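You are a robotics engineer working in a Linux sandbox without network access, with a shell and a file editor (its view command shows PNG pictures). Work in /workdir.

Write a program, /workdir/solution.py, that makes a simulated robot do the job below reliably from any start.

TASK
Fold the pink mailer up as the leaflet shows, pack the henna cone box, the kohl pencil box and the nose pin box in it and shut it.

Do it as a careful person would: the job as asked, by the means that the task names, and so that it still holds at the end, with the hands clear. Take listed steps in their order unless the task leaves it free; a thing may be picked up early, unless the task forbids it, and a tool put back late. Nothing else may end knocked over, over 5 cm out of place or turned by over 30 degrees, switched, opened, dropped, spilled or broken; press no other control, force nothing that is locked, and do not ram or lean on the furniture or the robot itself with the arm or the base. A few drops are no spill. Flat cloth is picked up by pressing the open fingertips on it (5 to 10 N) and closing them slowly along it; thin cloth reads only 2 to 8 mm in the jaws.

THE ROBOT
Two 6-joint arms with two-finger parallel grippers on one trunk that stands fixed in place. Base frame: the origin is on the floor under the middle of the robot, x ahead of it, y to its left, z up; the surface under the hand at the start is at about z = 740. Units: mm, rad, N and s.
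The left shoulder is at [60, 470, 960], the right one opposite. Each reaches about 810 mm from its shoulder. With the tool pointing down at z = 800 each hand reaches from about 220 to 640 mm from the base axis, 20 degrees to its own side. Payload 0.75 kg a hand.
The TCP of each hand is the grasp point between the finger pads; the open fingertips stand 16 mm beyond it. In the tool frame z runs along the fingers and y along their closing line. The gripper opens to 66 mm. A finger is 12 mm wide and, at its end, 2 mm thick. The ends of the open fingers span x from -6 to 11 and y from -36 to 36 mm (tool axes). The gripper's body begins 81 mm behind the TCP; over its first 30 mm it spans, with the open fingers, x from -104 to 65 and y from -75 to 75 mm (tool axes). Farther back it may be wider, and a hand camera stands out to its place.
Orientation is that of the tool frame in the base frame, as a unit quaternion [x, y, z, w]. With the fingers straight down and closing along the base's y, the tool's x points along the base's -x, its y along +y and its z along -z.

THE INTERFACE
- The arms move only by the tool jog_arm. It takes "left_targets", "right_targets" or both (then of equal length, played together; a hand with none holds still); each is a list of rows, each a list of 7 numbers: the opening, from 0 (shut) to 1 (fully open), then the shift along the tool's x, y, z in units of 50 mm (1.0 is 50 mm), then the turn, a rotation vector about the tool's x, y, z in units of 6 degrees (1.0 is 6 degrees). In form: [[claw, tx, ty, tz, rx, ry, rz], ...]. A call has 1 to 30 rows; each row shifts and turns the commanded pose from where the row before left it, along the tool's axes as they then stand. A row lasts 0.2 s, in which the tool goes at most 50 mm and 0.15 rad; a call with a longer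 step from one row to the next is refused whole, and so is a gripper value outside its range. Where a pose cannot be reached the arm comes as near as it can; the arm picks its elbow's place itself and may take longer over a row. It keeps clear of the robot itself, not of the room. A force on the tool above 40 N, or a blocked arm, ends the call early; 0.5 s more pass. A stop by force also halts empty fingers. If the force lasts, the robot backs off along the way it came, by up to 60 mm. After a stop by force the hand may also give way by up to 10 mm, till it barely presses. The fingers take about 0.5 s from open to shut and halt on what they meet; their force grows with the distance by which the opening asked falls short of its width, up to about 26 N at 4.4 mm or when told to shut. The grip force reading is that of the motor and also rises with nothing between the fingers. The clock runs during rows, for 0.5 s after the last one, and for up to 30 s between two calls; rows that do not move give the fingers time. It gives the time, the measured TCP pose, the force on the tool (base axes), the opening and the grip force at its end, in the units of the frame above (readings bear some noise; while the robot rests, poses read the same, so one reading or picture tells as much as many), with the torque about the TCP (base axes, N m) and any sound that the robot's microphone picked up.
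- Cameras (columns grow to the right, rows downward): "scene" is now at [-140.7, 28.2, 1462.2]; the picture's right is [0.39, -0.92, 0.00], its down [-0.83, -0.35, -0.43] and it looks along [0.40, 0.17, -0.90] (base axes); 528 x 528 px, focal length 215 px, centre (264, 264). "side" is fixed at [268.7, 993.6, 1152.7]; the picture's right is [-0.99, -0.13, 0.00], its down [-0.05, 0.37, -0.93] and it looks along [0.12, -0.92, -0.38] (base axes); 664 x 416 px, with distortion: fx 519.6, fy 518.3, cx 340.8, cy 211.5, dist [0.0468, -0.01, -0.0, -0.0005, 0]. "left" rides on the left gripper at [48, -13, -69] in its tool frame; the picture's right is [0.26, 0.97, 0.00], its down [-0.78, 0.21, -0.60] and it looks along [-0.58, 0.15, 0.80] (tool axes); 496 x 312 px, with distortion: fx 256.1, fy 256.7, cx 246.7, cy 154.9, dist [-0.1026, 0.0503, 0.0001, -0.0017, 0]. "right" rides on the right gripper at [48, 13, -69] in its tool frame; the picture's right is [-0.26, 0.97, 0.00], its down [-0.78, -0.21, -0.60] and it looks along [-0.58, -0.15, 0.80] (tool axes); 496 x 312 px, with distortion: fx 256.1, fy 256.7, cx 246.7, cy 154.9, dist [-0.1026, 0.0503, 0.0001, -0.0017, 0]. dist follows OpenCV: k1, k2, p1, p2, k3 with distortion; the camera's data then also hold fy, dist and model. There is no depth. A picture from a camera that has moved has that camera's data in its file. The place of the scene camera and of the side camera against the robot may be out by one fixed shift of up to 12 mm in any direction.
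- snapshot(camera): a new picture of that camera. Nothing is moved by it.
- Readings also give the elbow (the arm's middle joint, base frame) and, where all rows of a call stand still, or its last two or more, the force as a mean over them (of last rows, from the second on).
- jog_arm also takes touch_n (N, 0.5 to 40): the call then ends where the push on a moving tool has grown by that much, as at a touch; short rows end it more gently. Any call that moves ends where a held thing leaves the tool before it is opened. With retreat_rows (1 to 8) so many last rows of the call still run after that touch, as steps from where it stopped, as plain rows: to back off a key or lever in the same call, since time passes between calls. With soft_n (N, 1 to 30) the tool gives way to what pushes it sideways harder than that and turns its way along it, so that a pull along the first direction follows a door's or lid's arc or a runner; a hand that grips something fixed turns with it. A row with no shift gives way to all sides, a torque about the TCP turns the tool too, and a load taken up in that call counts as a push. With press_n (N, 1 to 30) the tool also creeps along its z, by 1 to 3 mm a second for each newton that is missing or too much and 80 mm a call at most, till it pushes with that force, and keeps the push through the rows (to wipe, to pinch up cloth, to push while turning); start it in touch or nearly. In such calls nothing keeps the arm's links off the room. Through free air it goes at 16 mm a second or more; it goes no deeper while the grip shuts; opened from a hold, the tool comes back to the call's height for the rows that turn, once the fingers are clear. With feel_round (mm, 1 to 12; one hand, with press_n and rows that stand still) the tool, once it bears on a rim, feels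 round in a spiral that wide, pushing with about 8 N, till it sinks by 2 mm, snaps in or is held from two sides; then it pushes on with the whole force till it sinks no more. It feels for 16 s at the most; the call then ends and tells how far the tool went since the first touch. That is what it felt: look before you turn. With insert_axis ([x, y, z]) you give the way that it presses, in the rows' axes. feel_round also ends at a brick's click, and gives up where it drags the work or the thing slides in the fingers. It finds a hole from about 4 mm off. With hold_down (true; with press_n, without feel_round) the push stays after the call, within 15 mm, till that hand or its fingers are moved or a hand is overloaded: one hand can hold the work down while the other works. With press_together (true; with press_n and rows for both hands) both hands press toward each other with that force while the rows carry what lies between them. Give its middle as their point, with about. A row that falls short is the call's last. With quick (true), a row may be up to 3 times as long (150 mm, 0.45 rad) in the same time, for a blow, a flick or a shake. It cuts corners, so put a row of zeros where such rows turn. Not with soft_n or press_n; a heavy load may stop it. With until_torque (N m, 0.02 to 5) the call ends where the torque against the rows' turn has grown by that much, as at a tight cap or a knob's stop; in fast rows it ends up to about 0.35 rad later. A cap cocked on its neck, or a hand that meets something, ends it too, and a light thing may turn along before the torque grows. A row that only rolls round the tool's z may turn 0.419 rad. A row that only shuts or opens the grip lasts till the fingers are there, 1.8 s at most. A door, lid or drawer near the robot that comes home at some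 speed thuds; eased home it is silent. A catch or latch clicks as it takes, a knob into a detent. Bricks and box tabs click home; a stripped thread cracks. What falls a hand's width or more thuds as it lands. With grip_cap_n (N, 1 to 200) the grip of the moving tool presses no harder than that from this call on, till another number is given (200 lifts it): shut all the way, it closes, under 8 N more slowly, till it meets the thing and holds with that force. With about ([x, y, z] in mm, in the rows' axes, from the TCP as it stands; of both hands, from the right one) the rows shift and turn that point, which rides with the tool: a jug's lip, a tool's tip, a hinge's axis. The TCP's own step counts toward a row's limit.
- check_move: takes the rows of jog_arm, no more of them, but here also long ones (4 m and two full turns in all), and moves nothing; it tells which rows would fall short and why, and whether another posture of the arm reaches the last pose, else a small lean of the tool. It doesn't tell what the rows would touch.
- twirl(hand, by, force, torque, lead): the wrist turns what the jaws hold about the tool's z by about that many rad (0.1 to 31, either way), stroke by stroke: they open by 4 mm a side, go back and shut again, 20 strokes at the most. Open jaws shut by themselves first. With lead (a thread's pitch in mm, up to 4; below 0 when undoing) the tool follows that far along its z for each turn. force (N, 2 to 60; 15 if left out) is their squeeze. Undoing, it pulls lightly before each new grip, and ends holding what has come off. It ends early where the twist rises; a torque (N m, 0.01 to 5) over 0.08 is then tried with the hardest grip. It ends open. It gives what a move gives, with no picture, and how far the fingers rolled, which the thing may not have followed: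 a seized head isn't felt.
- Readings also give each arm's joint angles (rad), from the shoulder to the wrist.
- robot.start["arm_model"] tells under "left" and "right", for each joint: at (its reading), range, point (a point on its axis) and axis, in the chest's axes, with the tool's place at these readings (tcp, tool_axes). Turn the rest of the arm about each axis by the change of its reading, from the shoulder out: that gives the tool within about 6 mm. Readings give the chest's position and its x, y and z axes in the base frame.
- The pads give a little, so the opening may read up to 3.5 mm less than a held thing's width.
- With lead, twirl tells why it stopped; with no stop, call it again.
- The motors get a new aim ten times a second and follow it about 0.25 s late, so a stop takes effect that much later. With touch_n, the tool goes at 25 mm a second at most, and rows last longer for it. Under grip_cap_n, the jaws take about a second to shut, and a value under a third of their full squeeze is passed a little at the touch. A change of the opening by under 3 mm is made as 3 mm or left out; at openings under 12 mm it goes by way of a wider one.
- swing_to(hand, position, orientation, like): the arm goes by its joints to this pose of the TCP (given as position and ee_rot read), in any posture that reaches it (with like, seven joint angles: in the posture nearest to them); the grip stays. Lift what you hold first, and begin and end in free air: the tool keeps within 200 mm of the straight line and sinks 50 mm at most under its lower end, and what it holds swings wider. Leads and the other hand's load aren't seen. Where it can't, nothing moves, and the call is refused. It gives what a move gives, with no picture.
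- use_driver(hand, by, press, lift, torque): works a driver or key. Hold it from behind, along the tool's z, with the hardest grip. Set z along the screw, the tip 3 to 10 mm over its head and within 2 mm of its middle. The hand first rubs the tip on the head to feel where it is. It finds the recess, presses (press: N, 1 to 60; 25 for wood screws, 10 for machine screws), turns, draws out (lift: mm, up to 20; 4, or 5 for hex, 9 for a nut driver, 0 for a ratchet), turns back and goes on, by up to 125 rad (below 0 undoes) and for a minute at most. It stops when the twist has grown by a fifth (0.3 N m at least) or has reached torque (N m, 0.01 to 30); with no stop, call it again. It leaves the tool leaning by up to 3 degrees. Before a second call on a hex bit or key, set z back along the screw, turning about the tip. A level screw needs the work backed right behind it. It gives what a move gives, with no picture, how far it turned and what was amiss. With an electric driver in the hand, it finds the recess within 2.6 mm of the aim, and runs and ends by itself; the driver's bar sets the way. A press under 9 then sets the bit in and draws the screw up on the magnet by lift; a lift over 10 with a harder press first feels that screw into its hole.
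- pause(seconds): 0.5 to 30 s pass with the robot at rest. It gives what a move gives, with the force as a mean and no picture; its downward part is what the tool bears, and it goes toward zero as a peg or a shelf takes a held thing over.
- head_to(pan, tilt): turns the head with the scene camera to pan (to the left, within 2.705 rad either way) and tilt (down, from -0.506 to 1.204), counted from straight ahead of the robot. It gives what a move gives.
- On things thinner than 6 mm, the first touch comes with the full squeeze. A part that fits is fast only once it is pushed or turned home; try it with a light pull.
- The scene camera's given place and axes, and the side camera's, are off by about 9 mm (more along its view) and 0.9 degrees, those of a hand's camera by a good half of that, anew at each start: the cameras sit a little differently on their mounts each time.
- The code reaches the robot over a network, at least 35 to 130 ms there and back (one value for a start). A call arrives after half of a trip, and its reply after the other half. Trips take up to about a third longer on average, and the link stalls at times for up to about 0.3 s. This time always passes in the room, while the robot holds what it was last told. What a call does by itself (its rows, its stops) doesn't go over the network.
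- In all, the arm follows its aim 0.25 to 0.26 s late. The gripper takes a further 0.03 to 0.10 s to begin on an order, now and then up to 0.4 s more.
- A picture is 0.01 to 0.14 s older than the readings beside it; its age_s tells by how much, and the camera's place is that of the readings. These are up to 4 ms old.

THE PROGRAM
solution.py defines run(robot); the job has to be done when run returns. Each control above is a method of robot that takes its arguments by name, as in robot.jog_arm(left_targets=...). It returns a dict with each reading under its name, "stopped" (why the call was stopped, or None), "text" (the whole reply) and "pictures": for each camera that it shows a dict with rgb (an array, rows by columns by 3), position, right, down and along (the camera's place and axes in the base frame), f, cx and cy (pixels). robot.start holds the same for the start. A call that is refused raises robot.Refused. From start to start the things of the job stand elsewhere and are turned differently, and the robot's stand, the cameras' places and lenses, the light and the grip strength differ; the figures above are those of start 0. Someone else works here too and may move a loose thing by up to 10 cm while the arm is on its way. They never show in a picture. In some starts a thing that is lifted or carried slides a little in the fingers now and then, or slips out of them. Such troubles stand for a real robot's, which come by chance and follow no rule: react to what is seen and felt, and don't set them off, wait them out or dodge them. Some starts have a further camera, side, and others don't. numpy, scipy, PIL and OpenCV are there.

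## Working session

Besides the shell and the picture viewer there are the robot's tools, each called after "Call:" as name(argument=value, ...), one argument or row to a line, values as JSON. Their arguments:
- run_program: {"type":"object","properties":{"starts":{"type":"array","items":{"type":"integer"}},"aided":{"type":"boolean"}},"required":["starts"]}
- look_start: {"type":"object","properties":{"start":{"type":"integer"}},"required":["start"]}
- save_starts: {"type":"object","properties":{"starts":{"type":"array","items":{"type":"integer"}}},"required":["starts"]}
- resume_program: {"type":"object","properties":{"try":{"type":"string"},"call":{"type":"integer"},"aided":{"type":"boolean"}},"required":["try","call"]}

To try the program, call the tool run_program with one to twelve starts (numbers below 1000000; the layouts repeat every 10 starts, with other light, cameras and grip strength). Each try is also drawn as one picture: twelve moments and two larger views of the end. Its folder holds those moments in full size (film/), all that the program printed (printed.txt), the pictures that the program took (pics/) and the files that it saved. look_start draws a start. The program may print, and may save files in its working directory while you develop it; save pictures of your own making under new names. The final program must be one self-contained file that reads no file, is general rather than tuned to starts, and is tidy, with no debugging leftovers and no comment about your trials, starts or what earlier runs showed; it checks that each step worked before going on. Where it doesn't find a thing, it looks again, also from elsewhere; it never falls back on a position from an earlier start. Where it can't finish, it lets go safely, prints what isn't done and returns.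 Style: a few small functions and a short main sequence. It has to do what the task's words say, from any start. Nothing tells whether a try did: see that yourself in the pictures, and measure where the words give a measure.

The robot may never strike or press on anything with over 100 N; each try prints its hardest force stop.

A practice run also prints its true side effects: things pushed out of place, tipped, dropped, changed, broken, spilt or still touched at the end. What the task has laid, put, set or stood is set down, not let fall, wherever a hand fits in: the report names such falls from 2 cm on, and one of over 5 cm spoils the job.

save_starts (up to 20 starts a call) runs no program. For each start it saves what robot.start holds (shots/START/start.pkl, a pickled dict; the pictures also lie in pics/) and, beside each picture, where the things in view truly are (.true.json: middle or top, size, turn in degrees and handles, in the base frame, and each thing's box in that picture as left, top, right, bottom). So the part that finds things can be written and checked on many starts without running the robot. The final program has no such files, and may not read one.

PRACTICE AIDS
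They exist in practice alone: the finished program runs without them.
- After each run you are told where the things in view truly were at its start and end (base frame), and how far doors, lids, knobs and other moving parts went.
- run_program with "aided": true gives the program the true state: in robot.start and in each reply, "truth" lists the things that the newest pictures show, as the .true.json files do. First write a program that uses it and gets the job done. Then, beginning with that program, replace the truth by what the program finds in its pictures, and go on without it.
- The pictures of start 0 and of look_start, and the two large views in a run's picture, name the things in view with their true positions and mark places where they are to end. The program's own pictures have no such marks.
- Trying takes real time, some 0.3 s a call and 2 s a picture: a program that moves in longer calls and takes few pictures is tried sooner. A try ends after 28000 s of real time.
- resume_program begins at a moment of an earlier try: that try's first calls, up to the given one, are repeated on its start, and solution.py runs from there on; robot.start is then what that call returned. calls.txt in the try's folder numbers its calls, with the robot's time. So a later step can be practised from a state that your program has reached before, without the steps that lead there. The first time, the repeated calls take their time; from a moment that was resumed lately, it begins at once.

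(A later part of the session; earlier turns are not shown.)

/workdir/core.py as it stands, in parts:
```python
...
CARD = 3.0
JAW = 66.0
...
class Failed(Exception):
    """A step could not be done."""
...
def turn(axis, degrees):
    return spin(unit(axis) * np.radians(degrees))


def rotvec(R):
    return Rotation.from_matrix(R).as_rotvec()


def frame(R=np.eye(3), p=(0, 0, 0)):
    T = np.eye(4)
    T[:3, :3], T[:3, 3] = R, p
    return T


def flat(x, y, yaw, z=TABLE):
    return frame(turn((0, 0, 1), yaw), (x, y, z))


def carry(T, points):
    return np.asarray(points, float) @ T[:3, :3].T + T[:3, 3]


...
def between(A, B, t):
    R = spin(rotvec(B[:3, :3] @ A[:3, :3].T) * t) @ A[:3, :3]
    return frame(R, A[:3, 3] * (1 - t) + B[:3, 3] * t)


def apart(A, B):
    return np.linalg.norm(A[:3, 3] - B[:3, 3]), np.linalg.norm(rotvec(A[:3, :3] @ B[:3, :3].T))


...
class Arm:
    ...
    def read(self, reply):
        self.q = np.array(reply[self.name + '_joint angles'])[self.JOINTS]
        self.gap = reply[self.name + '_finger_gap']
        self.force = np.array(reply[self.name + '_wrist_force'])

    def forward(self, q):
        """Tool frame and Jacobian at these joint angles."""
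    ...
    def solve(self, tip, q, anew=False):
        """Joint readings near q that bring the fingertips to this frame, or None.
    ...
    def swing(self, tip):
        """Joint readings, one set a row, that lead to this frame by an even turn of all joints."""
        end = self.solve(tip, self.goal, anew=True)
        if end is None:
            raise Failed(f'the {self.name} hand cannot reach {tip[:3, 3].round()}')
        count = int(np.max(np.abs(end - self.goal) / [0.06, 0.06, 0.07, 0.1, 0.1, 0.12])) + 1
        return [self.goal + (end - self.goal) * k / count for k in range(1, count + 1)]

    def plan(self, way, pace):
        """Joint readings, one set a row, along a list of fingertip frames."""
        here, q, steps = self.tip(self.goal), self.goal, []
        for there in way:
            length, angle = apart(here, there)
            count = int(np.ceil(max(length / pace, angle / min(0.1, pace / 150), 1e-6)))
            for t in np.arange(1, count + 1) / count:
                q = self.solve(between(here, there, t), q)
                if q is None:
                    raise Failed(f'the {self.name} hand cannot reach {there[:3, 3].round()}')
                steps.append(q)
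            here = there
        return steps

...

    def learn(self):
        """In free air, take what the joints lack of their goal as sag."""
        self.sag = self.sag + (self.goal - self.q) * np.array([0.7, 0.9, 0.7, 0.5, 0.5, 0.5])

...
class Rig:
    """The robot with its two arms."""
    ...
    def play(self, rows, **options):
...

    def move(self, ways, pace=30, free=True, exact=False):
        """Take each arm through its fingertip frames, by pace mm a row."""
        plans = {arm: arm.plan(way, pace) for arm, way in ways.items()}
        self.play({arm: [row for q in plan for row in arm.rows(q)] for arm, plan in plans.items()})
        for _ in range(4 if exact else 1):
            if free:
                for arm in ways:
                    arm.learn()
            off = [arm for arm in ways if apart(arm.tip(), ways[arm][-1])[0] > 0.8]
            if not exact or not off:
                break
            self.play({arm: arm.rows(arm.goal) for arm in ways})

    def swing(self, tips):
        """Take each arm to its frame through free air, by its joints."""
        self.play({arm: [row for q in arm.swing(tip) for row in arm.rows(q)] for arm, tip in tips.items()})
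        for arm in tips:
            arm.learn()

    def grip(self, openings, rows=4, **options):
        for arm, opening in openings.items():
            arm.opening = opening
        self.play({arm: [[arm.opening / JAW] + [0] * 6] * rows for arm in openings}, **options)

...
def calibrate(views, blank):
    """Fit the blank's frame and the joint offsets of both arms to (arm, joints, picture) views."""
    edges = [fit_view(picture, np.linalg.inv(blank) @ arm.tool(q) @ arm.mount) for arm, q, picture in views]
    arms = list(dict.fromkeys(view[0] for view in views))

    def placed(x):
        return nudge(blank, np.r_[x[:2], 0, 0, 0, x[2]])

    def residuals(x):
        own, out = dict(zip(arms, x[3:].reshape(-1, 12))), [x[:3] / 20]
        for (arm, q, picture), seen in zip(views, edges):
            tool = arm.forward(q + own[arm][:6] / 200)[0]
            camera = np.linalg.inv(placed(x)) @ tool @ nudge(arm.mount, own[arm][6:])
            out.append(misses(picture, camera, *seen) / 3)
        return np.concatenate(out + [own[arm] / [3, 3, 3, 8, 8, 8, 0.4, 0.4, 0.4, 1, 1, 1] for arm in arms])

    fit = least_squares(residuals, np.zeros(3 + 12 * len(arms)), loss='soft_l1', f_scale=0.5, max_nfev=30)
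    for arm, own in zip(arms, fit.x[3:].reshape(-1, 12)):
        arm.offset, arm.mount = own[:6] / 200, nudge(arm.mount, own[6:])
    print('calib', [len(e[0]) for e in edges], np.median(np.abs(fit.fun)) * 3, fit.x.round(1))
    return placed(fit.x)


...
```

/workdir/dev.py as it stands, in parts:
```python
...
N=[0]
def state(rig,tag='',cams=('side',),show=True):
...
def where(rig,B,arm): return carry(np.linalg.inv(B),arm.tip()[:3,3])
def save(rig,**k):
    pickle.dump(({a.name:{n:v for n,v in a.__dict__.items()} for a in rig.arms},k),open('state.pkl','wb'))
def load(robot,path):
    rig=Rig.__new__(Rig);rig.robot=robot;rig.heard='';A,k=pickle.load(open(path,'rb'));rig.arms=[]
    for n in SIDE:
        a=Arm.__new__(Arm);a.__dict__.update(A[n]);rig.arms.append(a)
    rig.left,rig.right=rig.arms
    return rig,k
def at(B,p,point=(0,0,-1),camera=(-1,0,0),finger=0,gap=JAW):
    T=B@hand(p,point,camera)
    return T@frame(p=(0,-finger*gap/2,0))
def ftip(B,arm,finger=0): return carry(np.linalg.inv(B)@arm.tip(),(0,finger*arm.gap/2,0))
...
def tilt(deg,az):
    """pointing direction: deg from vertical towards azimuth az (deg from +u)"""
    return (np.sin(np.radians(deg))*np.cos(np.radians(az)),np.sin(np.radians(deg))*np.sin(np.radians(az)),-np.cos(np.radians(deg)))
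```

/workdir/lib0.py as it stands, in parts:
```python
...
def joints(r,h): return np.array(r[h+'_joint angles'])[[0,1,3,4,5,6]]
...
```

View /workdir/start0/pics/000_side.png

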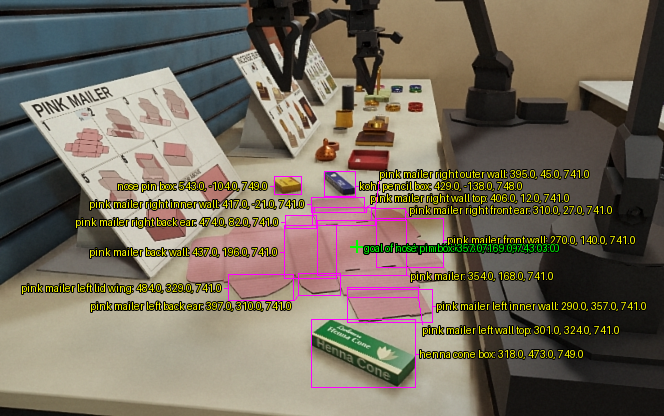

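```bash
cd /workdir && python3 - <<'E'
s=open('core.py').read()
s=s.replace("    print('calib', [len(e[0]) for e in edges], np.median(np.abs(fit.fun)) * 3, fit.x.round(1))\n","")
s+='''

# ---------------------------------------------------------------- the mailer as it folds

def mailer_panels():
    """Name: (parent, point on the hinge, axis, outline on the flat blank)."""
    def strip(u0, u1, v):
        return [(u0, -v), (u1, -v), (u1, v), (u0, v)]
    panels = {'base': (None, (0, 0), (1, 0), strip(-56.5, 56.5, 98.3)),
              'front': ('base', (-56.5, 0), (0, 1), strip(-119.6, -56.5, 94.9)),
              'back': ('base', (56.5, 0), (0, -1), strip(56.5, 119.6, 94.9)),
              'lid': ('back', (119.6, 0), (0, -1), strip(119.6, 229.2, 87.5)),
              'flap': ('lid', (229.2, 0), (0, -1), [(229.2, -82.3), (269.7, -81.9), (285, -67.6), (285, 67.6),
                                                    (269.7, 81.9), (229.2, 82.3)])}
    ear = np.array([(60, 94.9), (117.7, 94.9), (116, 122.5), (101.9, 147.7), (60, 147.7)])
    for name, parent, v, outline in (
            ('outer', 'base', 98.3, [(-58.1, 98.3), (58.1, 98.3), (58.1, 161.4), (-58.1, 161.4)]),
            ('top', 'outer', 161.4, [(-55, 161.4), (55, 161.4), (54, 168), (-54, 168)]),
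            ('inner', 'top', 168, [(-54, 168), (54, 168), (51, 230.2), (-51, 230.2)]),
            ('front ear', 'front', 94.9, (ear * [-1, 1])[::-1]), ('back ear', 'back', 94.9, ear),
            ('wing', 'lid', 86.9, [(123.1, 86.9), (222, 86.9), (203.7, 140.6), (170.6, 140.8), (143.3, 123.3),
                                   (128.2, 106.9)])):
        for s in (1, -1):
            panels[name, s] = (parent if parent in panels else (parent, s), (0, s * v), (s, 0),
                               (np.array(outline) * [1, s])[::s])
    return panels


PANELS = mailer_panels()


def folded(name, angles):
    """The frame that takes a panel from the flat blank to its place at these hinge angles."""
    parent, pivot, axis, _ = PANELS[name]
    if parent is None:
        return np.eye(4)
    R, pivot = turn((*axis, 0), angles.get(name, 0)), np.array([*pivot, CARD / 2])
    return folded(parent, angles) @ frame(R, pivot - R @ pivot)
'''
open('core.py','w').write(s)
s=open('dev.py').read()
s+='''
TN={'front wall':'front','back wall':'back','lid':'lid','lid tuck flap':'flap','tuck flap':'flap'}
for w,s_ in (('left',1),('right',-1)):
    TN.update({f'{w} outer wall':('outer',s_),f'{w} wall top':('top',s_),f'{w} inner wall':('inner',s_),f'{w} front ear':('front ear',s_),f'{w} back ear':('back ear',s_),f'{w} lid wing':('wing',s_)})
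def short(n): return n if isinstance(n,str) else 'LR'[n[1]<0]+''.join(w[0] for w in n[0].split())
def truth(rig,cams=('side',),tag=None):
    T={}
    for c in cams:
        r=rig.robot.snapshot(camera=c)
        for t in r.get('truth',[]): T[t['name']]=t
        if tag: N[0]+=1;cv2.imwrite(f's{N[0]:03d}_{tag}_{c}.jpg',r['pictures'][c]['rgb'][:,:,::-1])
    A={TN[n[12:]]:t['now'] for n,t in T.items() if 'now' in t and n.startswith('pink')}
    P,Q=[],[]
    for n,t in T.items():
        if 'now' in t and n.startswith('pink'):
            k=TN[n[12:]];par,piv,ax,out=PANELS[k]
            if par=='base': P.append((*piv,1.5));Q.append(t['pivot'])
    m=T.get('pink mailer')
    B=None
    if len(P)>=3:
        P=np.array(P);Q=np.array(Q);f=least_squares(lambda x:(carry(flat(*x),P)-Q)[:,:2].ravel(),[*Q.mean(0)[:2],0]);B=flat(*f.x)
    rig.A,rig.T=A,T
    return B,A
def fmt(A,names=None): return ' '.join(f'{short(k)}={v:.0f}' for k,v in A.items() if (abs(v)>=0.6 if names is None else short(k) in names.split()))
def pose(B): return None if B is None else np.array([*B[:2,3],np.degrees(np.arctan2(B[1,0],B[0,0]))])
'''
open('dev.py','w').write(s)
E
python3 - <<'E'
import json,glob
n=set()
for f in glob.glob('/workdir/shots/*/pics/*.true.json'):
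    for t in json.load(open(f))['things']: n.add(t['name'])
print(sorted(n))
E
cat runs/007_start16/solution.py
```

```text
['henna cone box', 'incense burner', 'kohl pencil box', 'nose pin box', 'pink mailer', 'pink mailer back wall', 'pink mailer front wall', 'pink mailer inside', 'pink mailer left back ear', 'pink mailer left front ear', 'pink mailer left inner wall', 'pink mailer left lid wing', 'pink mailer left outer wall', 'pink mailer left wall top', 'pink mailer lid', 'pink mailer right back ear', 'pink mailer right front ear', 'pink mailer right inner wall', 'pink mailer right lid wing', 'pink mailer right outer wall', 'pink mailer right wall top', 'pink mailer tuck flap', 'spares block', 'steel incense dish']
import sys; sys.path.insert(0,'/workdir')
from dev import *
def run(robot):
    rig,k=load(robot,'/workdir/runs/006_start16/state.pkl');L,R=rig.arms;B=k['B']
    rig.grip({R:0})
    pin=lambda w:at(B,(0,-20,w),(0.2,0.5,-1))
    sc=lambda v,w,t=1.7:at(B,(0,v,w),(0,-t,-1),finger=1)
    rig.swing({R:pin(60),L:sc(242,60)})
    rig.move({R:[pin(10)],L:[sc(242,8)]},exact=True); print(ftip(B,R),ftip(B,L,1),R.force,L.force)
    for w in (4,2,0,-2,-4):
        rig.move({R:[pin(2*w-2)],L:[sc(242,w)]},free=False); print(w,ftip(B,R),ftip(B,L,1),R.force,L.force)
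    state(rig,'down',('side','left'))
    for v in (234,230,226,222,218,210):
        rig.move({L:[sc(v,-3)]},pace=3,free=False); print(v,ftip(B,L,1),L.force)
    state(rig,'push',('side','left'))
    for v,w in ((210,0),(210,4),(208,10),(205,20)):
        rig.move({L:[sc(v,w)]},pace=3,free=False); print(v,w,ftip(B,L,1),L.force)
    state(rig,'lift',('side','left'))
    save(rig,B=B)
```

```bash
cd /workdir && cat > solution.py <<'E'
import sys; sys.path.insert(0,'/workdir')
from dev import *
def run(robot):
    rig,k=load(robot,'/workdir/runs/006_start16/state.pkl');L,R=rig.arms;B=k['B']
    print(pose(B),pose(truth(rig)[0]))
    rig.grip({R:0})
    pin=lambda w:at(B,(20,-20,w),(0.2,0.6,-1))
    rig.swing({R:pin(60),L:at(B,(82,160,60),tilt(30,-90),finger=1)})
    rig.move({R:[pin(10)]},exact=True);rig.move({R:[pin(-14)]},pace=5,free=False);print('pin',ftip(B,R),R.force)
    def lift(u,hinge,r,t,names,push=8):
        sc=lambda v,w:at(B,(u,v,w),tilt(t,-90),finger=1)
        arc=lambda a,r:sc(hinge+r*np.cos(np.radians(a)),1+r*np.sin(np.radians(a)))
        rig.move({L:[sc(hinge+r+10,40),sc(hinge+r+10,10)]},exact=True);rig.move({L:[sc(hinge+r+10,-2)]},pace=5,free=False)
        rig.move({L:[sc(hinge+r-push,-1)]},pace=3,free=False);print('tilt',t,ftip(B,L,1),L.force)
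        for a0 in (0,15,30):
            rig.move({L:[arc(a,r-push) for a in range(a0+3,a0+16,3)]},pace=3,free=False)
            print('  ',a0+15,ftip(B,L,1),L.force,fmt(truth(rig)[1],names))
        rig.move({L:[arc(45,r+15)]},pace=10,free=False);Bt,A=truth(rig);print('rel',fmt(A,names),pose(Bt))
    lift(-82,94.9,52.8,30,'front Lfe')
    lift(0,168,62.2,30,'Lo Lt Li')
    lift(82,94.9,52.8,30,'back Lbe')
    B=truth(rig)[0];t=45
    sc=lambda v,w:at(B,(82,v,w),tilt(t,-90),finger=1)
    arc=lambda a,r,off=0:sc(94.9+r*np.cos(np.radians(a))+off*np.sin(np.radians(a)),3+r*np.sin(np.radians(a))-off*np.cos(np.radians(a)))
    rig.move({L:[sc(170,40),sc(165,3),sc(127,3)]},pace=5,free=False);print(fmt(truth(rig,tag='under')[1]))
    last=10
    for top in (60,90,110,130,150,175):
        rig.move({L:[arc(a,33,2) for a in [*range(last,top,10),top]]},pace=6,free=False)
        print(top,ftip(B,L,1),L.force,fmt(truth(rig,tag='top')[1],'back Lbe'),end=' -> ')
        last=int(top*0.3)
        rig.move({L:[arc(a,33,2) for a in [*range(top,last,-10),last]]},pace=10,free=False);print(fmt(truth(rig)[1],'back Lbe'))
    save(rig,B=B)
E
```

```text
(no output)
```

Call:
resume_program(
  try="006_start16",
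  call=27,
  aided=true,
)

```text
start 16: the program ran to its end; ended at 148 s after 78 calls; force stops 0; side effects: eid box is still touched; picture: runs/011_start16/film.png
truly, at the start (base frame, mm): pink mailer middle [330.0, 42.0, 741.0], turned -94.0 degrees; henna cone box middle [614.0, 385.0, 749.0], turned -178.0 degrees; pink mailer inside top [334.0, 42.0, 743.0], turned -94.0 degrees; kohl pencil box middle [559.0, -178.0, 748.0], turned -93.0 degrees; nose pin box middle [668.0, -114.0, 749.0], turned 90.0 degrees; pink mailer left outer wall middle [339.0, 172.0, 741.0], turned to -0.0 degrees (shut 90.0, open 0.0); pink mailer left wall top middle [341.0, 207.0, 741.0], turned to 0.0 degrees (shut 90.0, open 0.0); pink mailer left front ear middle [252.0, 168.0, 741.0], turned to -0.0 degrees (shut 90.0, open 0.0); pink mailer left inner wall middle [343.0, 241.0, 741.0], turned to 0.0 degrees (shut 90.0, open 0.0); pink mailer left back ear middle [424.0, 157.0, 741.0], turned to 0.0 degrees (shut 90.0, open 0.0); pink mailer front wall middle [243.0, 48.0, 741.0], turned to -0.0 degrees (shut 90.0, open 0.0); pink mailer right outer wall middle [322.0, -87.0, 741.0], turned to -0.0 degrees (shut 90.0, open 0.0); pink mailer right front ear middle [236.0, -72.0, 741.0], turned to -0.0 degrees (shut 90.0, open 0.0); pink mailer right wall top middle [320.0, -122.0, 741.0], turned to 0.0 degrees (shut 90.0, open 0.0); pink mailer right inner wall middle [317.0, -156.0, 741.0], turned to 0.0 degrees (shut 90.0, open 0.0); pink mailer back wall middle [418.0, 37.0, 741.0], turned to -0.0 degrees (shut 90.0, open 0.0)
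truly, at the end (base frame, mm): pink mailer middle [337.0, 39.0, 741.0], turned -94.0 degrees; henna cone box middle [614.0, 385.0, 749.0], turned -178.0 degrees; pink mailer inside top [341.0, 39.0, 743.0], turned -94.0 degrees; kohl pencil box middle [559.0, -178.0, 748.0], turned -93.0 degrees; nose pin box middle [668.0, -114.0, 749.0], turned 90.0 degrees; pink mailer left back ear middle [431.0, 154.0, 742.0], turned to 0.0 degrees (shut 90.0, open 0.0); pink mailer back wall middle [425.0, 34.0, 741.0], turned to -0.0 degrees (shut 90.0, open 0.0); pink mailer left lid wing middle [518.0, 138.0, 742.0], turned to 0.0 degrees (shut 90.0, open 0.0); pink mailer front wall middle [249.0, 45.0, 742.0], turned to 0.0 degrees (shut 90.0, open 0.0); pink mailer right outer wall middle [329.0, -90.0, 742.0], turned to 0.0 degrees (shut 90.0, open 0.0); pink mailer left outer wall middle [345.0, 169.0, 741.0], turned to -0.0 degrees (shut 90.0, open 0.0); pink mailer right back ear middle [416.0, -86.0, 742.0], turned to 0.0 degrees (shut 90.0, open 0.0); pink mailer left wall top middle [347.0, 204.0, 742.0], turned to 0.1 degrees (shut 90.0, open 0.0); pink mailer left inner wall middle [349.0, 238.0, 742.0], turned to 0.2 degrees (shut 90.0, open 0.0); pink mailer right wall top middle [326.0, -125.0, 742.0], turned to -0.0 degrees (shut 90.0, open 0.0); pink mailer right front ear middle [243.0, -75.0, 742.0], turned to 0.0 degrees (shut 90.0, open 0.0)
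truly, parts that move: pink mailer left outer wall turns from 90 (shut) to 0 (open) degrees: -0 at the start, -0 to -0 on the way, -0 at the end; pink mailer left wall top turns from 90 (shut) to 0 (open) degrees: 0 at the start, 0 to 0.1 on the way, 0.1 at the end; pink mailer left front ear turns from 90 (shut) to 0 (open) degrees: -0 at the start, -0 to 0.1 on the way, 0 at the end; pink mailer left inner wall turns from 90 (shut) to 0 (open) degrees: 0 at the start, 0 to 0.2 on the way, 0.2 at the end; pink mailer left back ear turns from 90 (shut) to 0 (open) degrees: 0 at the start, 0 to 0.6 on the way, 0 at the end; pink mailer front wall turns from 90 (shut) to 0 (open) degrees: -0 at the start, -0 to -0 on the way, 0 at the end; pink mailer right outer wall turns from 90 (shut) to 0 (open) degrees: -0 at the start, -0 to -0 on the way, 0 at the end; pink mailer right front ear turns from 90 (shut) to 0 (open) degrees: -0 at the start, -0 to -0 on the way, 0 at the end
[326.4  40.9  -3.9] None
pin [ 23.4 -14.3   5.3] [-5.3 -8.4 15.7]
tilt 30 [-78.5 144.4   1.3] [-3.1  8.1  2.1]
   15 [-77.5 137.3  18.6] [-0.6  0.3 -3.8] Lfe=0 front=0
   30 [-78.2 133.5  28.8] [ 0.3  0.4 -2.6] Lfe=0 front=0
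   45 [-78.3 126.2  38.3] [-0.4  0.8 -3. ] Lfe=0 front=0
rel Lfe=0 front=0 [335.2  41.8  -1.1]
tilt 30 [ 10.6 226.7   2.3] [-3.1  9.3  1.9]
   15 [  8.7 218.2  20. ] [-1.1 -0.1 -3.3] Li=0 Lt=0 Lo=0
   30 [  9.  211.4  34.5] [-0.1  0.4 -3.9] Li=0 Lt=0 Lo=0
   45 [  8.3 203.5  46.3] [ 0.   0.7 -2.6] Li=0 Lt=0 Lo=0
rel Li=0 Lt=0 Lo=0 [335.5  39.8  -1.5]
tilt 30 [ 91.3 145.    1.6] [-4.1 11.   5.2]
   15 [ 86.4 134.4  14.6] [-0.9 -0.2 -2.7] Lbe=1 back=-0
   30 [ 86.3 130.1  25.3] [-0.4 -0.2 -2.7] Lbe=1 back=-0
   45 [ 85.7 123.6  35.2] [ 0.2 -1.  -2.8] Lbe=1 back=-0
rel back=-0 Lbe=1 [336.5  39.3  -2.6]

60 [ 88.9 112.5  32.4] [-0.9  0.2 -3.3] Lbe=0 back=-0 -> Lbe=0 back=-0
90 [85.8 93.6 38.5] [-3.7  2.6  1.4] back=-0 Lbe=0 -> Lbe=0 back=-0
110 [86.2 82.8 38.1] [-3.3  1.9  1.4] back=-0 Lbe=0 -> Lbe=0 back=-0
130 [87.4 73.7 32.2] [-3.3  1.7  1.3] back=-0 Lbe=0 -> Lbe=0 back=-0
150 [86.6 66.  23.5] [-3.7  2.6  2.7] back=-0 Lbe=0 -> Lbe=0 back=-0
175 [86.9 60.4  9. ] [-2.9  2.2  1.9] back=-0 Lbe=0 -> Lbe=0 back=-0
```

```bash
cd /workdir && cat runs/007_start16/printed.txt | cut -c1-200; tail -n +3 runs/008_start16/solution.py; cat runs/008_start16/printed.txt | cut -c1-200; tail -n +3 runs/009_start16/solution.py; cat runs/009_start16/printed.txt | cut -c1-200
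```

```text
[ -0.3 -21.5   5.7] [  1.2 242.1   6.4] [2.1 3.2 0.1] [ 2.9  0.3 -1.6]
4 [  0.4 -21.3   5.7] [  1.7 242.    6.5] [ 1.4  1.6 -1. ] [0.9 0.6 0.1]
2 [  0.6 -20.3   6.3] [  2.3 242.2   6.2] [-0.3  0.7  0.5] [-1.   0.2  3. ]
0 [  0.7 -19.8   4.8] [  1.6 242.5   4.4] [-1.9 -2.2  3.6] [-0.6  0.3  2.3]
-2 [  1.6 -18.    5.5] [  0.7 242.4   3. ] [-1.6 -2.6  5.6] [-2.1  0.9  3.7]
-4 [  1.9 -17.1   5.1] [  1.5 242.1   3.4] [-3.3 -5.4 11.1] [-3.   3.3  7.5]
1 down [332.0, 45.0, 741.0] -94.0 0 {} zero: B,F,LBe,LFe,Li,Lo,Lt,RBe,RFe,Ro,Rt
234 [ -2.6 233.6   4.1] [ 2.9  0.6 -4.4]
230 [  0.2 230.4   4.8] [-3.1  3.2 -2.1]
226 [  0.7 230.2   4.6] [-3.2  9.5  1.6]
222 [  2.3 228.2   4. ] [-3.8 13.9 12.2]
218 [  4.3 225.3   3. ] [-1.7  9.6  7.9]
210 [  5.1 218.    2.8] [-1.2 16.  11.4]
2 push [333.0, 31.0, 741.0] -94.0 0 {} zero: B,F,LBe,LFe,Li,Lo,Lt,RBe,RFe,Ro,Rt
210 0 [  0.8 216.1   3.4] [ 3.4  9.1 -4.3]
210 4 [  0.7 216.3   7.3] [ 3.   8.2 -3.7]
208 10 [  0.3 214.9  13.9] [ 2.5 10.3 -4.7]
205 20 [  0.5 212.5  24.1] [ 2.2 10.3 -1.8]
3 lift [333.0, 30.0, 741.0] -94.0 0 {'Li': 10, 'Lt': 9} zero: B,F,LBe,LFe,Lo,RBe,RFe,Ro,Rt
def run(robot):
    rig,k=load(robot,'/workdir/runs/007_start16/state.pkl');L,R=rig.arms;B0=k['B']
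    B=B0@frame(p=(3,-11,0))
    sc=lambda v,w,t=1.7:at(B,(0,v,w),(0,-t,-1),finger=1)
    rig.move({L:[sc(240,20)]},pace=5,free=False); A,_=state(rig,'rel',('side',));robot.pause(seconds=5);state(rig,'rel',('side',))
    def ang(a):
        return 164.7+66*np.cos(np.radians(a)),1.5+66*np.sin(np.radians(a))
    for top in (45,90,135):
        rig.move({L:[sc(245,10),sc(245,0)]},pace=5,free=False)
        rig.move({L:[sc(222,0)]},pace=3,free=False);print(ftip(B,L,1),L.force)
        state(rig,'under',('side',))
        way=[]
        for a in np.arange(5,top+1,5):
            r=57;way.append(sc(164.7+r*np.cos(np.radians(a)),1.5+r*np.sin(np.radians(a))))
        rig.move({L:way},pace=5,free=False);print(ftip(B,L,1),L.force)
        state(rig,f'held{top}',('side','left'))
        p=ftip(B,L,1)
        rig.move({L:[sc(p[1]+10,p[2]+10),sc(250,p[2]+10)]},pace=10,free=False)
        state(rig,f'rel{top}',('side',));robot.pause(seconds=5);state(rig,'rel',('side',))
    save(rig,B=B)
1 rel [333.0, 30.0, 741.0] -94.0 0 {} zero: B,F,LBe,LFe,Li,Lo,Lt,RBe,RFe,Ro,Rt
2 rel [333.0, 30.0, 741.0] -94.0 0 {} zero: B,F,LBe,LFe,Li,Lo,Lt,RBe,RFe,Ro,Rt
[  0.3 227.3   3.1] [-2.5  8.   1.9]
3 under [333.0, 30.0, 741.0] -94.0 0 {} zero: B,F,LBe,LFe,Li,Lo,Lt,RBe,RFe,Ro,Rt
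[ -3.3 205.8  46.2] [ 3.3 -1.2 -3.5]
4 held45 [333.0, 30.0, 741.0] -94.0 0 {'Li': 1, 'Lt': 1} zero: B,F,LBe,LFe,Lo,RBe,RFe,Ro,Rt
5 rel45 [333.0, 30.0, 741.0] -94.0 0 {'Li': 1, 'Lt': 1} zero: B,F,LBe,LFe,Lo,RBe,RFe,Ro,Rt
6 rel [333.0, 30.0, 741.0] -94.0 0 {'Li': 1, 'Lt': 1} zero: B,F,LBe,LFe,Lo,RBe,RFe,Ro,Rt
[  0.5 227.3   3. ] [-2.5  8.8  2.5]
7 under [333.0, 30.0, 741.0] -94.0 0 {'Li': 1} zero: B,F,LBe,LFe,Lo,Lt,RBe,RFe,Ro,Rt
[ -2.4 166.1  62. ] [-2.2  0.9  2. ]
8 held90 [333.0, 30.0, 741.0] -94.0 0 {'Li': 1} zero: B,F,LBe,LFe,Lo,Lt,RBe,RFe,Ro,Rt
9 rel90 [333.0, 30.0, 741.0] -94.0 0 {'Li': 1} zero: B,F,LBe,LFe,Lo,Lt,RBe,RFe,Ro,Rt
10 rel [333.0, 30.0, 741.0] -94.0 0 {'Li': 1} zero: B,F,LBe,LFe,Lo,Lt,RBe,RFe,Ro,Rt
[  0.7 226.7   3. ] [-3.2 11.7  6.6]
11 under [334.0, 30.0, 741.0] -94.0 0 {} zero: B,F,LBe,LFe,Li,Lo,Lt,RBe,RFe,Ro,Rt
[ -2.5 124.6  45.3] [-2.9  2.2  1.7]
12 held135 [334.0, 29.0, 741.0] -94.0 0 {'Li': 28} zero: B,F,LBe,LFe,Lo,Lt,RBe,RFe,Ro,Rt
13 rel135 [334.0, 29.0, 741.0] -95.0 0 {'Li': 28} zero: B,F,LBe,LFe,Lo,Lt,RBe,RFe,Ro,Rt
14 rel [334.0, 29.0, 741.0] -95.0 0 {'Li': 28} zero: B,F,LBe,LFe,Lo,Lt,RBe,RFe,Ro,Rt
def run(robot):
    rig,k=load(robot,'/workdir/runs/007_start16/state.pkl');L,R=rig.arms;B0=k['B']
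    B=B0@frame(p=(3,-11,0))
    sc=lambda v,w,t:at(B,(0,v,w),tilt(t,-90),finger=1)
    rig.move({L:[sc(245,20,60)]},pace=5,free=False)
    for t in (60,25):
        rig.move({L:[sc(245,10,t)]},exact=True);rig.move({L:[sc(245,-1,t)]},pace=5,free=False)
        rig.move({L:[sc(222,0,t)]},pace=3,free=False);print('tilt',t,ftip(B,L,1),L.force)
        for a in (3,6,10,15,20,25,30,40,50,60):
            r=57;rig.move({L:[sc(164.7+r*np.cos(np.radians(a)),1.5+r*np.sin(np.radians(a)),t)]},pace=3,free=False)
            p=ftip(B,L,1);print(a,p,round(np.hypot(p[1]-164.7,p[2]-3),1),L.force,ang(rig,'Lo Lt Li'))
        state(rig,f'held',('left',))
        rig.move({L:[sc(p[1]+10,p[2]+10,t),sc(250,p[2]+10,t)]},pace=10,free=False);print('rel',ang(rig,'Lo Lt Li'))
    save(rig,B=B)
tilt 60 [  5.2 227.4   3. ] [-1.2  8.5  1.5]
3 [  1.8 227.3   4.5] 62.7 [ 3.4  5.9 -3.7] Lo=0.0 Lt=0.2 Li=0.2
6 [  2.4 227.    7.2] 62.5 [ 3.6  8.8 -4.1] Lo=0.0 Lt=1.3 Li=1.3
10 [  1.7 226.6  10.9] 62.4 [ 3.3  6.6 -3.1] Lo=0.0 Lt=3.1 Li=3.1
15 [  1.6 226.   16.6] 62.8 [ 3.7  6.  -2.8] Lo=0.0 Lt=5.7 Li=5.7
20 [  1.4 224.7  20. ] 62.4 [ 4.2  6.7 -2.5] Lo=0.0 Lt=7.3 Li=7.3
25 [  2.  223.5  25.1] 62.8 [ 4.4  6.9 -2.3] Lo=-0.0 Lt=9.6 Li=9.6
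30 [  1.8 222.   28.8] 62.8 [ 2.9  9.6 -1.4] Lo=-0.0 Lt=11.2 Li=11.9
40 [  2.  216.5  38.3] 62.7 [ 1.8 10.6  1. ] Lo=-0.0 Lt=13.7 Li=18.9
50 [  3.2 208.7  47.7] 62.7 [-3.2 10.2  5. ] Lo=-0.0 Lt=12.7 Li=31.3
60 [  3.5 198.1  55.8] 62.5 [-3.1  7.4  4.5] Lo=-0.0 Lt=10.4 Li=46.4
1 held [334.0, 29.0, 741.0] -95.0 0 {'Li': 46, 'Lt': 10} zero: B,F,LBe,LFe,Lo,RBe,RFe,Ro,Rt
rel Lo=0.3 Lt=-0.6 Li=18.7
tilt 25 [  1.  222.7   3.4] [-2.5  1.9  1.2]
3 [  2.5 220.7   9.9] 56.4 [-0.1 -0.1 -3.4] Lo=0.3 Lt=-0.6 Li=18.7
6 [  2.5 220.8  12.8] 57.0 [ 0.4 -0.2 -2.3] Lo=0.3 Lt=-0.6 Li=18.7
10 [  2.  220.8  16.4] 57.7 [ 0.2  0.6 -2.7] Lo=1.0 Lt=0.1 Li=18.7
15 [  1.5 220.6  20. ] 58.5 [-1.   2.1 -2.7] Lo=2.0 Lt=0.8 Li=19.5
20 [  1.8 219.1  25.2] 58.7 [-0.4  1.  -3.8] Lo=3.2 Lt=1.4 Li=20.4
25 [  1.7 217.4  29.8] 59.1 [-0.2  0.5 -4.1] Lo=4.1 Lt=2.2 Li=22.3
30 [  1.3 215.2  34.3] 59.4 [ 0.5  0.9 -3. ] Lo=4.7 Lt=3.2 Li=24.7
40 [  1.5 210.2  42.1] 60.0 [ 0.2  1.8 -3.3] Lo=5.4 Lt=5.5 Li=29.9
50 [  2.1 203.   50.2] 60.8 [-0.3  1.7 -2.8] Lo=6.7 Lt=7.6 Li=34.6
60 [  1.6 196.   55.4] 61.1 [-0.2  2.1 -3.2] Lo=8.2 Lt=9.7 Li=39.2
2 held [334.0, 30.0, 741.0] -95.0 0 {'Li': 39, 'Lo': 8, 'Lt': 10} zero: B,F,LBe,LFe,RBe,RFe,Ro,Rt
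rel Lo=0.3 Lt=-0.1 Li=19.2
```

```bash
cd /workdir && python3 - <<'E'
s=open('core.py').read()
a=s.index("    def plan(self, way, pace):");b=s.index("    def learn(self):")
s=s[:a]+'''    def follow(self, tip):
        q = self.solve(tip, self.goal)
        if q is None:
            raise Failed(f'the {self.name} hand cannot reach {tip[:3, 3].round()}')
        return q

    def aim(self, q):
        """Command the joints to q, with their friction and sag allowed for; gives the tool's step."""
        moved = np.abs(q - self.goal) > 3e-4
        self.sense = np.where(moved, np.sign(q - self.goal), self.sense)
        self.goal = np.where(moved, q, self.goal)
        before = self.forward(self.command)[0]
        self.command = self.goal + self.sag + self.sense * self.FRICTION
        return before, self.forward(self.command)[0]

    def rows(self, before, after, count):
        rows = []
        for k in range(count):
            step = np.linalg.inv(between(before, after, k / count)) @ between(before, after, (k + 1) / count)
            rows.append([self.opening / JAW, *step[:3, 3] / 50, *rotvec(step[:3, :3]) / np.radians(6)])
        return np.array(rows).tolist()

'''+s[b:]
a=s.index("    def move(self, ways");b=s.index("    def grip(self")
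s=s[:a]+'''    def step(self, rows, goals, pace=48):
        """Add the rows that take the arms to these joint angles together, by pace mm a row at most."""
        steps = {arm: arm.aim(q) for arm, q in goals.items()}
        count = int(max(max(length / pace, angle / 0.14) for length, angle in (apart(*s) for s in steps.values()))) + 1
        for arm, step in steps.items():
            rows.setdefault(arm, []).extend(arm.rows(*step, count))

    def move(self, ways, pace=30, free=True, exact=False):
        """Take the arms through their lists of fingertip frames together, by pace mm a row."""
        rows, here = {}, {arm: arm.tip(arm.goal) for arm in ways}
        for k in range(max(len(way) for way in ways.values())):
            there = {arm: way[min(k, len(way) - 1)] for arm, way in ways.items()}
            spans = [apart(here[arm], there[arm]) for arm in ways]
            count = int(max(max(length / pace, angle / min(0.1, pace / 100)) for length, angle in spans)) + 1
            for t in np.arange(1, count + 1) / count:
                self.step(rows, {arm: arm.follow(between(here[arm], there[arm], t)) for arm in ways}, min(48, 1.5 * pace))
            here = there
        self.play(rows)
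        for _ in range(4 if exact else 1):
            if free:
                for arm in ways:
                    arm.learn()
            if not exact or all(apart(arm.tip(), here[arm])[0] < 0.8 for arm in ways):
                break
            rows = {}
            self.step(rows, {arm: arm.goal for arm in ways})
            self.play(rows)

    def swing(self, tips):
        """Take each arm to its frame through free air, by its joints."""
        rows = {}
        for arm, tip in tips.items():
            for q in arm.swing(tip):
                self.step(rows, {arm: q})
        self.play(rows)
        for arm in tips:
            arm.learn()

'''+s[b:]
open('core.py','w').write(s)
s=open('dev.py').read()
s+='''
LOG=[]
_play=Rig.play
def _logged(self,rows,**o):
    _play(self,rows,**o)
    for a in rows: LOG.append((a.name,a.command.copy(),a.q.copy(),a.goal.copy(),a.sense.copy(),a.force.copy(),np.array(self.reply[a.name+'_wrist_torque']),a.forward(a.q)[1]))
    pickle.dump(LOG,open('log.pkl','wb'))
Rig.play=_logged
'''
open('dev.py','w').write(s)
s=open('solution.py').read()
s=s.replace("pace=3,free=False)\n            print","pace=1.5,free=False)\n            print").replace("lift(0,168,62.2,30","lift(0,168,62.2,45").replace("lift(82,94.9,52.8,30","lift(82,94.9,52.8,60")
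s=s.replace("    def lift(u,hinge,r,t,names,push=8):\n","    def lift(u,hinge,r,t,names,push=9):\n        B=truth(rig)[0]@frame(p=(-3,-1,0))\n")
s=s.replace("for a0 in (0,15,30):\n            rig.move({L:[arc(a,r-push) for a in range(a0+3,a0+16,3)]}","for a0,a1 in ((0,6),(6,15),(15,30),(30,48)):\n            rig.move({L:[arc(a,r-push) for a in range(a0+3,a1+1,3)]}").replace("print('  ',a0+15","print('  ',a1")
s=s.replace("    print(pose(B),pose(truth(rig)[0]))\n","")
open('solution.py','w').write(s)
E
```

```text
(no output)
```

Call:
resume_program(
  try="006_start16",
  call=27,
  aided=true,
)

```text
start 16: the program crashed; ended at 73 s after 12 calls; force stops 1, the hardest at 44 N; side effects: eid box is still touched; picture: runs/012_start16/film.png
truly, at the start (base frame, mm): pink mailer middle [330.0, 42.0, 741.0], turned -94.0 degrees; henna cone box middle [614.0, 385.0, 749.0], turned -178.0 degrees; pink mailer inside top [334.0, 42.0, 743.0], turned -94.0 degrees; kohl pencil box middle [559.0, -178.0, 748.0], turned -93.0 degrees; nose pin box middle [668.0, -114.0, 749.0], turned 90.0 degrees; pink mailer left outer wall middle [339.0, 172.0, 741.0], turned to -0.0 degrees (shut 90.0, open 0.0); pink mailer left wall top middle [341.0, 207.0, 741.0], turned to 0.0 degrees (shut 90.0, open 0.0); pink mailer left front ear middle [252.0, 168.0, 741.0], turned to -0.0 degrees (shut 90.0, open 0.0); pink mailer left inner wall middle [343.0, 241.0, 741.0], turned to 0.0 degrees (shut 90.0, open 0.0); pink mailer left back ear middle [424.0, 157.0, 741.0], turned to 0.0 degrees (shut 90.0, open 0.0); pink mailer front wall middle [243.0, 48.0, 741.0], turned to -0.0 degrees (shut 90.0, open 0.0); pink mailer right outer wall middle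 [322.0, -87.0, 741.0], turned to -0.0 degrees (shut 90.0, open 0.0); pink mailer right front ear middle [236.0, -72.0, 741.0], turned to -0.0 degrees (shut 90.0, open 0.0); pink mailer right wall top middle [320.0, -122.0, 741.0], turned to 0.0 degrees (shut 90.0, open 0.0); pink mailer right inner wall middle [317.0, -156.0, 741.0], turned to 0.0 degrees (shut 90.0, open 0.0); pink mailer back wall middle [418.0, 37.0, 741.0], turned to -0.0 degrees (shut 90.0, open 0.0)
truly, at the end (base frame, mm): pink mailer middle [333.0, 47.0, 741.0], turned -94.0 degrees; henna cone box middle [614.0, 385.0, 749.0], turned -178.0 degrees; pink mailer inside top [337.0, 47.0, 743.0], turned -94.0 degrees; kohl pencil box middle [559.0, -178.0, 748.0], turned -93.0 degrees; nose pin box middle [668.0, -114.0, 749.0], turned 90.0 degrees; pink mailer left front ear middle [255.0, 172.0, 742.0], turned to 0.0 degrees (shut 90.0, open 0.0); pink mailer back wall middle [421.0, 41.0, 741.0], turned to -0.0 degrees (shut 90.0, open 0.0); pink mailer left outer wall middle [342.0, 177.0, 742.0], turned to 0.0 degrees (shut 90.0, open 0.0); pink mailer left wall top middle [344.0, 211.0, 742.0], turned to 0.0 degrees (shut 90.0, open 0.0); pink mailer left inner wall middle [347.0, 246.0, 742.0], turned to 0.0 degrees (shut 90.0, open 0.0); pink mailer right outer wall middle [324.0, -83.0, 742.0], turned to 0.0 degrees (shut 90.0, open 0.0); pink mailer front wall middle [246.0, 53.0, 742.0], turned to 0.0 degrees (shut 90.0, open 0.0); pink mailer right back ear middle [411.0, -79.0, 742.0], turned to 0.0 degrees (shut 90.0, open 0.0); pink mailer right wall top middle [322.0, -118.0, 742.0], turned to -0.0 degrees (shut 90.0, open 0.0); pink mailer right front ear middle [238.0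, -67.0, 742.0], turned to 0.0 degrees (shut 90.0, open 0.0); pink mailer lid middle [507.0, 35.0, 742.0], turned to 0.0 degrees (shut 90.0, open 0.0)
truly, parts that move: pink mailer left outer wall turns from 90 (shut) to 0 (open) degrees: -0 at the start, -0 to -0 on the way, 0 at the end; pink mailer left wall top turns from 90 (shut) to 0 (open) degrees: 0 at the start, 0 to 0 on the way, 0 at the end; pink mailer left front ear turns from 90 (shut) to 0 (open) degrees: -0 at the start, -0 to -0 on the way, 0 at the end; pink mailer left inner wall turns from 90 (shut) to 0 (open) degrees: 0 at the start, 0 to 0 on the way, 0 at the end; pink mailer left back ear turns from 90 (shut) to 0 (open) degrees: 0 at the start, 0 to 0 on the way, 0 at the end; pink mailer front wall turns from 90 (shut) to 0 (open) degrees: -0 at the start, -0 to -0 on the way, 0 at the end; pink mailer right outer wall turns from 90 (shut) to 0 (open) degrees: -0 at the start, -0 to -0 on the way, 0 at the end; pink mailer right front ear turns from 90 (shut) to 0 (open) degrees: -0 at the start, -0 to -0 on the way, 0 at the end
pin [ 22.6 -14.6   5. ] [-4.  -5.5 12.4]
Traceback (most recent call last):
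  File "solution.py", line 19, in run
    lift(-82,94.9,52.8,30,'front Lfe')
    ~~~~^^^^^^^^^^^^^^^^^^^^^^^^^^^^^^
  File "solution.py", line 14, in lift
    rig.move({L:[sc(hinge+r-push,-1)]},pace=3,free=False);print('tilt',t,ftip(B,L,1),L.force)
    ~~~~~~~~^^^^^^^^^^^^^^^^^^^^^^^^^^^^^^^^^^^^^^^^^^^^^
  File "/workdir/core.py", line 219, in move
    self.play(rows)
    ~~~~~~~~~^^^^^^
  File "/workdir/dev.py", line 65, in _logged
    _play(self,rows,**o)
    ~~~~~^^^^^^^^^^^^^^^
  File "/workdir/core.py", line 200, in play
    raise Failed(f"a move was cut short: {reply['stopped'] or [l for l in reply['text'].splitlines() if 'reach' in l]}")
core.Failed: a move was cut short: stopped in row 4 (left hand): the force on the tool passed its limit at 44 N (the readings are from after the stop); the commanded pose is now the measured one
```

```bash
cd /workdir && cut -c1-330 runs/012_start16/calls.txt | tail -n 8; python3 - <<'E'
import pickle,numpy as np
np.set_printoptions(precision=1,suppress=True,linewidth=200)
for l in pickle.load(open('/workdir/runs/012_start16/log.pkl','rb')):
    print(l[0],(l[1]-l[2])*1000,(l[3]-l[2])*1000,l[4],l[5],l[2].round(2)*1)
E
```

```text
32 65.5 s jog_arm
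33 66.2 s jog_arm
34 67.0 s jog_arm
35 68.5 s jog_arm
36 68.6 s snapshot
37 70.8 s jog_arm
38 72.0 s jog_arm
39 73.3 s jog_arm
right [  3.6  -9.8  -0.6 -14.    4.7   9.4] [ 6.8 17.6 -8.2 -6.7  4.   7.8] [-1. -1.  1.  1.  1. -1.] [4.  1.7 0. ] [ 0.5 -0.2  2.   0.   1.3  0.5]
right [  2.2  20.3 -15.4   3.3 -11.9  -1.5] [-0.1 -4.4 -3.4  9.4 -9.1 -7.5] [ 1.  1. -1.  1. -1.  1.] [-2.3 -4.6  2.8] [1.  0.6 1.6 0.3 0.3 0.9]
left [-1.7 12.9 -6.6 -2.3 -5.2 -4.5] [-5.9 -8.1  3.5  1.8 -4.4 -4.5] [ 1.  1. -1.  1. -1. -1.] [-3.7  2.6  1.5] [ 0.5  0.5  1.8  0.7  0.8 -0. ]
right [  0.1  13.   -6.    6.8 -13.5  -5.6] [-2.1 -7.8  8.4  8.3 -6.2 -2.8] [ 1.  1. -1.  1. -1. -1.] [-2.4 -3.7  2.1] [1.  0.7 1.6 0.4 0.2 0.7]
right [-1.4  5.9  0.9  4.  -2.6 -7. ] [-2.1 -7.8  9.4  1.3  7.8 -2.8] [ 1.  1. -1.  1. -1. -1.] [1.  0.3 1.1] [1.  0.7 1.6 0.4 0.2 0.7]
right [-2.8 -1.1  2.5 -0.4  1.3 -3.5] [-2.1 -7.8  4.4 -3.7  7.8  2.2] [ 1.  1. -1.  1. -1. -1.] [1.6 2.6 0.2] [1.  0.7 1.6 0.4 0.2 0.7]
right [-4.3 -8.1  0.6 -2.2  5.2 -0.4] [-2.1 -7.8 -0.6 -3.7  7.8  4.2] [ 1.  1. -1.  1. -1. -1.] [ 1.3  2.6 -1.5] [1.  0.7 1.6 0.4 0.2 0.7]
right [ -5.8 -15.1   0.2   9.9   4.2 -14.3] [ -2.1  -7.8  -0.6  10.3   2.8 -11.8] [ 1.  1. -1.  1. -1. -1.] [ 1.   1.1 -1. ] [1.  0.7 1.6 0.4 0.2 0.8]
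right [ -3.8  28.4  -1.1  10.6  -5.2 -17.4] [ -0.1  35.7  -1.9  11.   -6.6 -14.9] [ 1.  1. -1.  1. -1. -1.] [-4.  -5.5 12.4] [1.  0.7 1.6 0.5 0.2 0.7]
left [-4.  16.2  8.   1.3  0.3 -8.9] [-4.1  2.5 -0.3  4.5  3.4 -6.7] [ 1.  1.  1.  1. -1. -1.] [ 0.4 -0.4  2.3] [ 0.7  0.3  2.4  1.3  0.4 -0.6]
left [ -4.9  23.6  -1.   26.9  -3.3 -42.4] [ -2.1   7.7   6.8  27.9  -2.  -36.9] [ 1.  1. -1.  1. -1. -1.] [-11.2  15.2  23.2] [ 0.7  0.4  2.4  1.4  0.4 -0.6]
```

View /workdir/runs/012_start16/film.png

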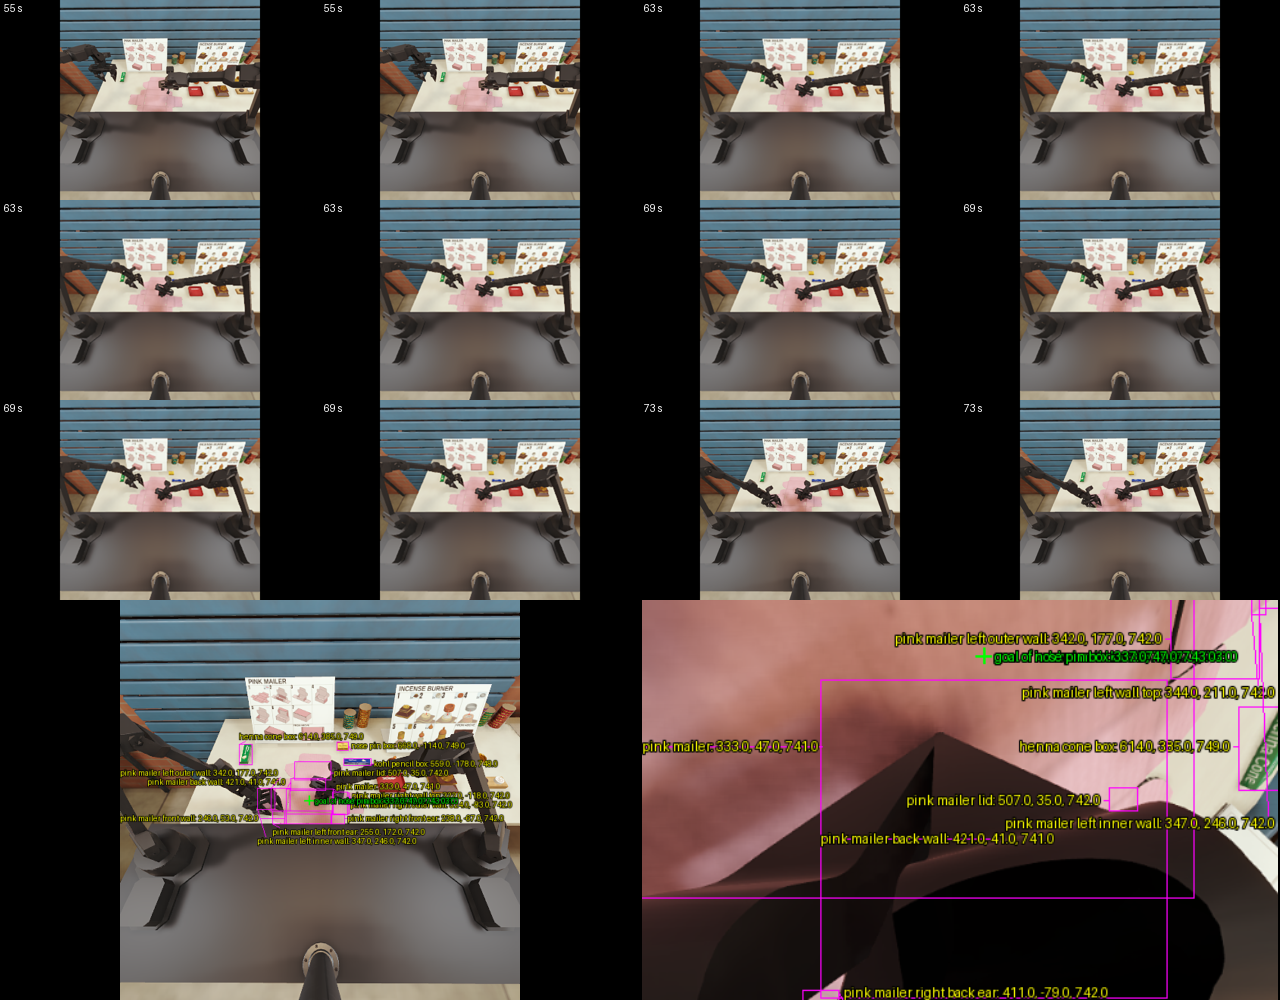

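```bash
cd /workdir && cat > fitk.py <<'E'
import pickle,numpy as np,glob,sys
np.set_printoptions(precision=2,suppress=True,linewidth=200)
X,Y=[],[]
for f in glob.glob('/workdir/runs/*/log.pkl'):
  for l in pickle.load(open(f,'rb')):
    J=l[7];tau=-(J[:3].T@l[5]/1000+J[3:].T@l[6]/200)
    X.append(l[1]-l[2]);Y.append(tau)
    if len(sys.argv)>1:print(l[0],(l[1]-l[2])*1000,tau)
X,Y=np.array(X),np.array(Y)
for j in range(6):
    A=np.c_[X[:,j],np.ones(len(X))];c=np.linalg.lstsq(A,Y[:,j],rcond=None)[0];print(j,c,np.std(A@c-Y[:,j]),np.std(Y[:,j]))
E
python3 fitk.py v
```

```text
Traceback (most recent call last):
  File "/workdir/fitk.py", line 6, in <module>
    J=l[7];tau=-(J[:3].T@l[5]/1000+J[3:].T@l[6]/200)
      ~^^^
KeyError: 7
```

```bash
cd /workdir && sed -i "s#for f in glob.glob('/workdir/runs/\*/log.pkl'):#for f in [f for f in glob.glob('/workdir/runs/*/log.pkl') if f>'/workdir/runs/012']:#" fitk.py && python3 fitk.py v
```

```text
right [  3.6   -9.84  -0.6  -13.98   4.69   9.4 ] [ 0.09 -0.04  1.29  0.02  1.    0.  ]
right [  2.17  20.34 -15.44   3.26 -11.94  -1.55] [ 0.23  0.67 -1.02  0.05 -0.67 -0.03]
left [-1.72 12.91 -6.62 -2.29 -5.24 -4.47] [-0.23  0.   -1.36  0.26 -0.85  0.04]
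right [  0.1   12.97  -5.98   6.85 -13.53  -5.62] [-0.15  0.2  -1.12  0.03 -0.65  0.01]
right [-1.37  5.95  0.92  3.99 -2.6  -7.05] [0.34 0.64 0.52 0.03 0.14 0.03]
right [-2.84 -1.07  2.52 -0.37  1.32 -3.47] [-0.02  0.58  1.1  -0.03  0.36  0.01]
right [-4.31 -8.1   0.62 -2.22  5.24 -0.39] [-0.14 -0.29  0.61 -0.08  0.25 -0.03]
right [ -5.78 -15.12   0.22   9.92   4.16 -14.32] [ 0.2  -0.2   0.32 -0.03  0.23 -0.03]
right [ -3.78  28.41  -1.1   10.63  -5.25 -17.36] [-0.44  5.54  1.25 -0.09 -0.13  0.  ]
left [-4.01 16.19  8.04  1.31  0.34 -8.92] [-0.04  0.81  0.61 -0.09 -0.23  0.  ]
left [ -4.86  23.63  -1.04  26.93  -3.3  -42.44] [ 0.16  3.35 -5.18  0.72 -1.28 -0.36]
0 [14.66  0.03] 0.21596022189010547 0.21996220868367267
1 [87.62  0.34] 1.2081915589064744 1.7158332322252003
2 [106.05  -0.09] 1.6955122795120847 1.8012772986632306
3 [14.    0.02] 0.17945351270204757 0.22528963816396297
4 [71.17  0.  ] 0.44916299485421785 0.6229611895531388
5 [6.93 0.03] 0.05970821955725723 0.10582754528117172
```

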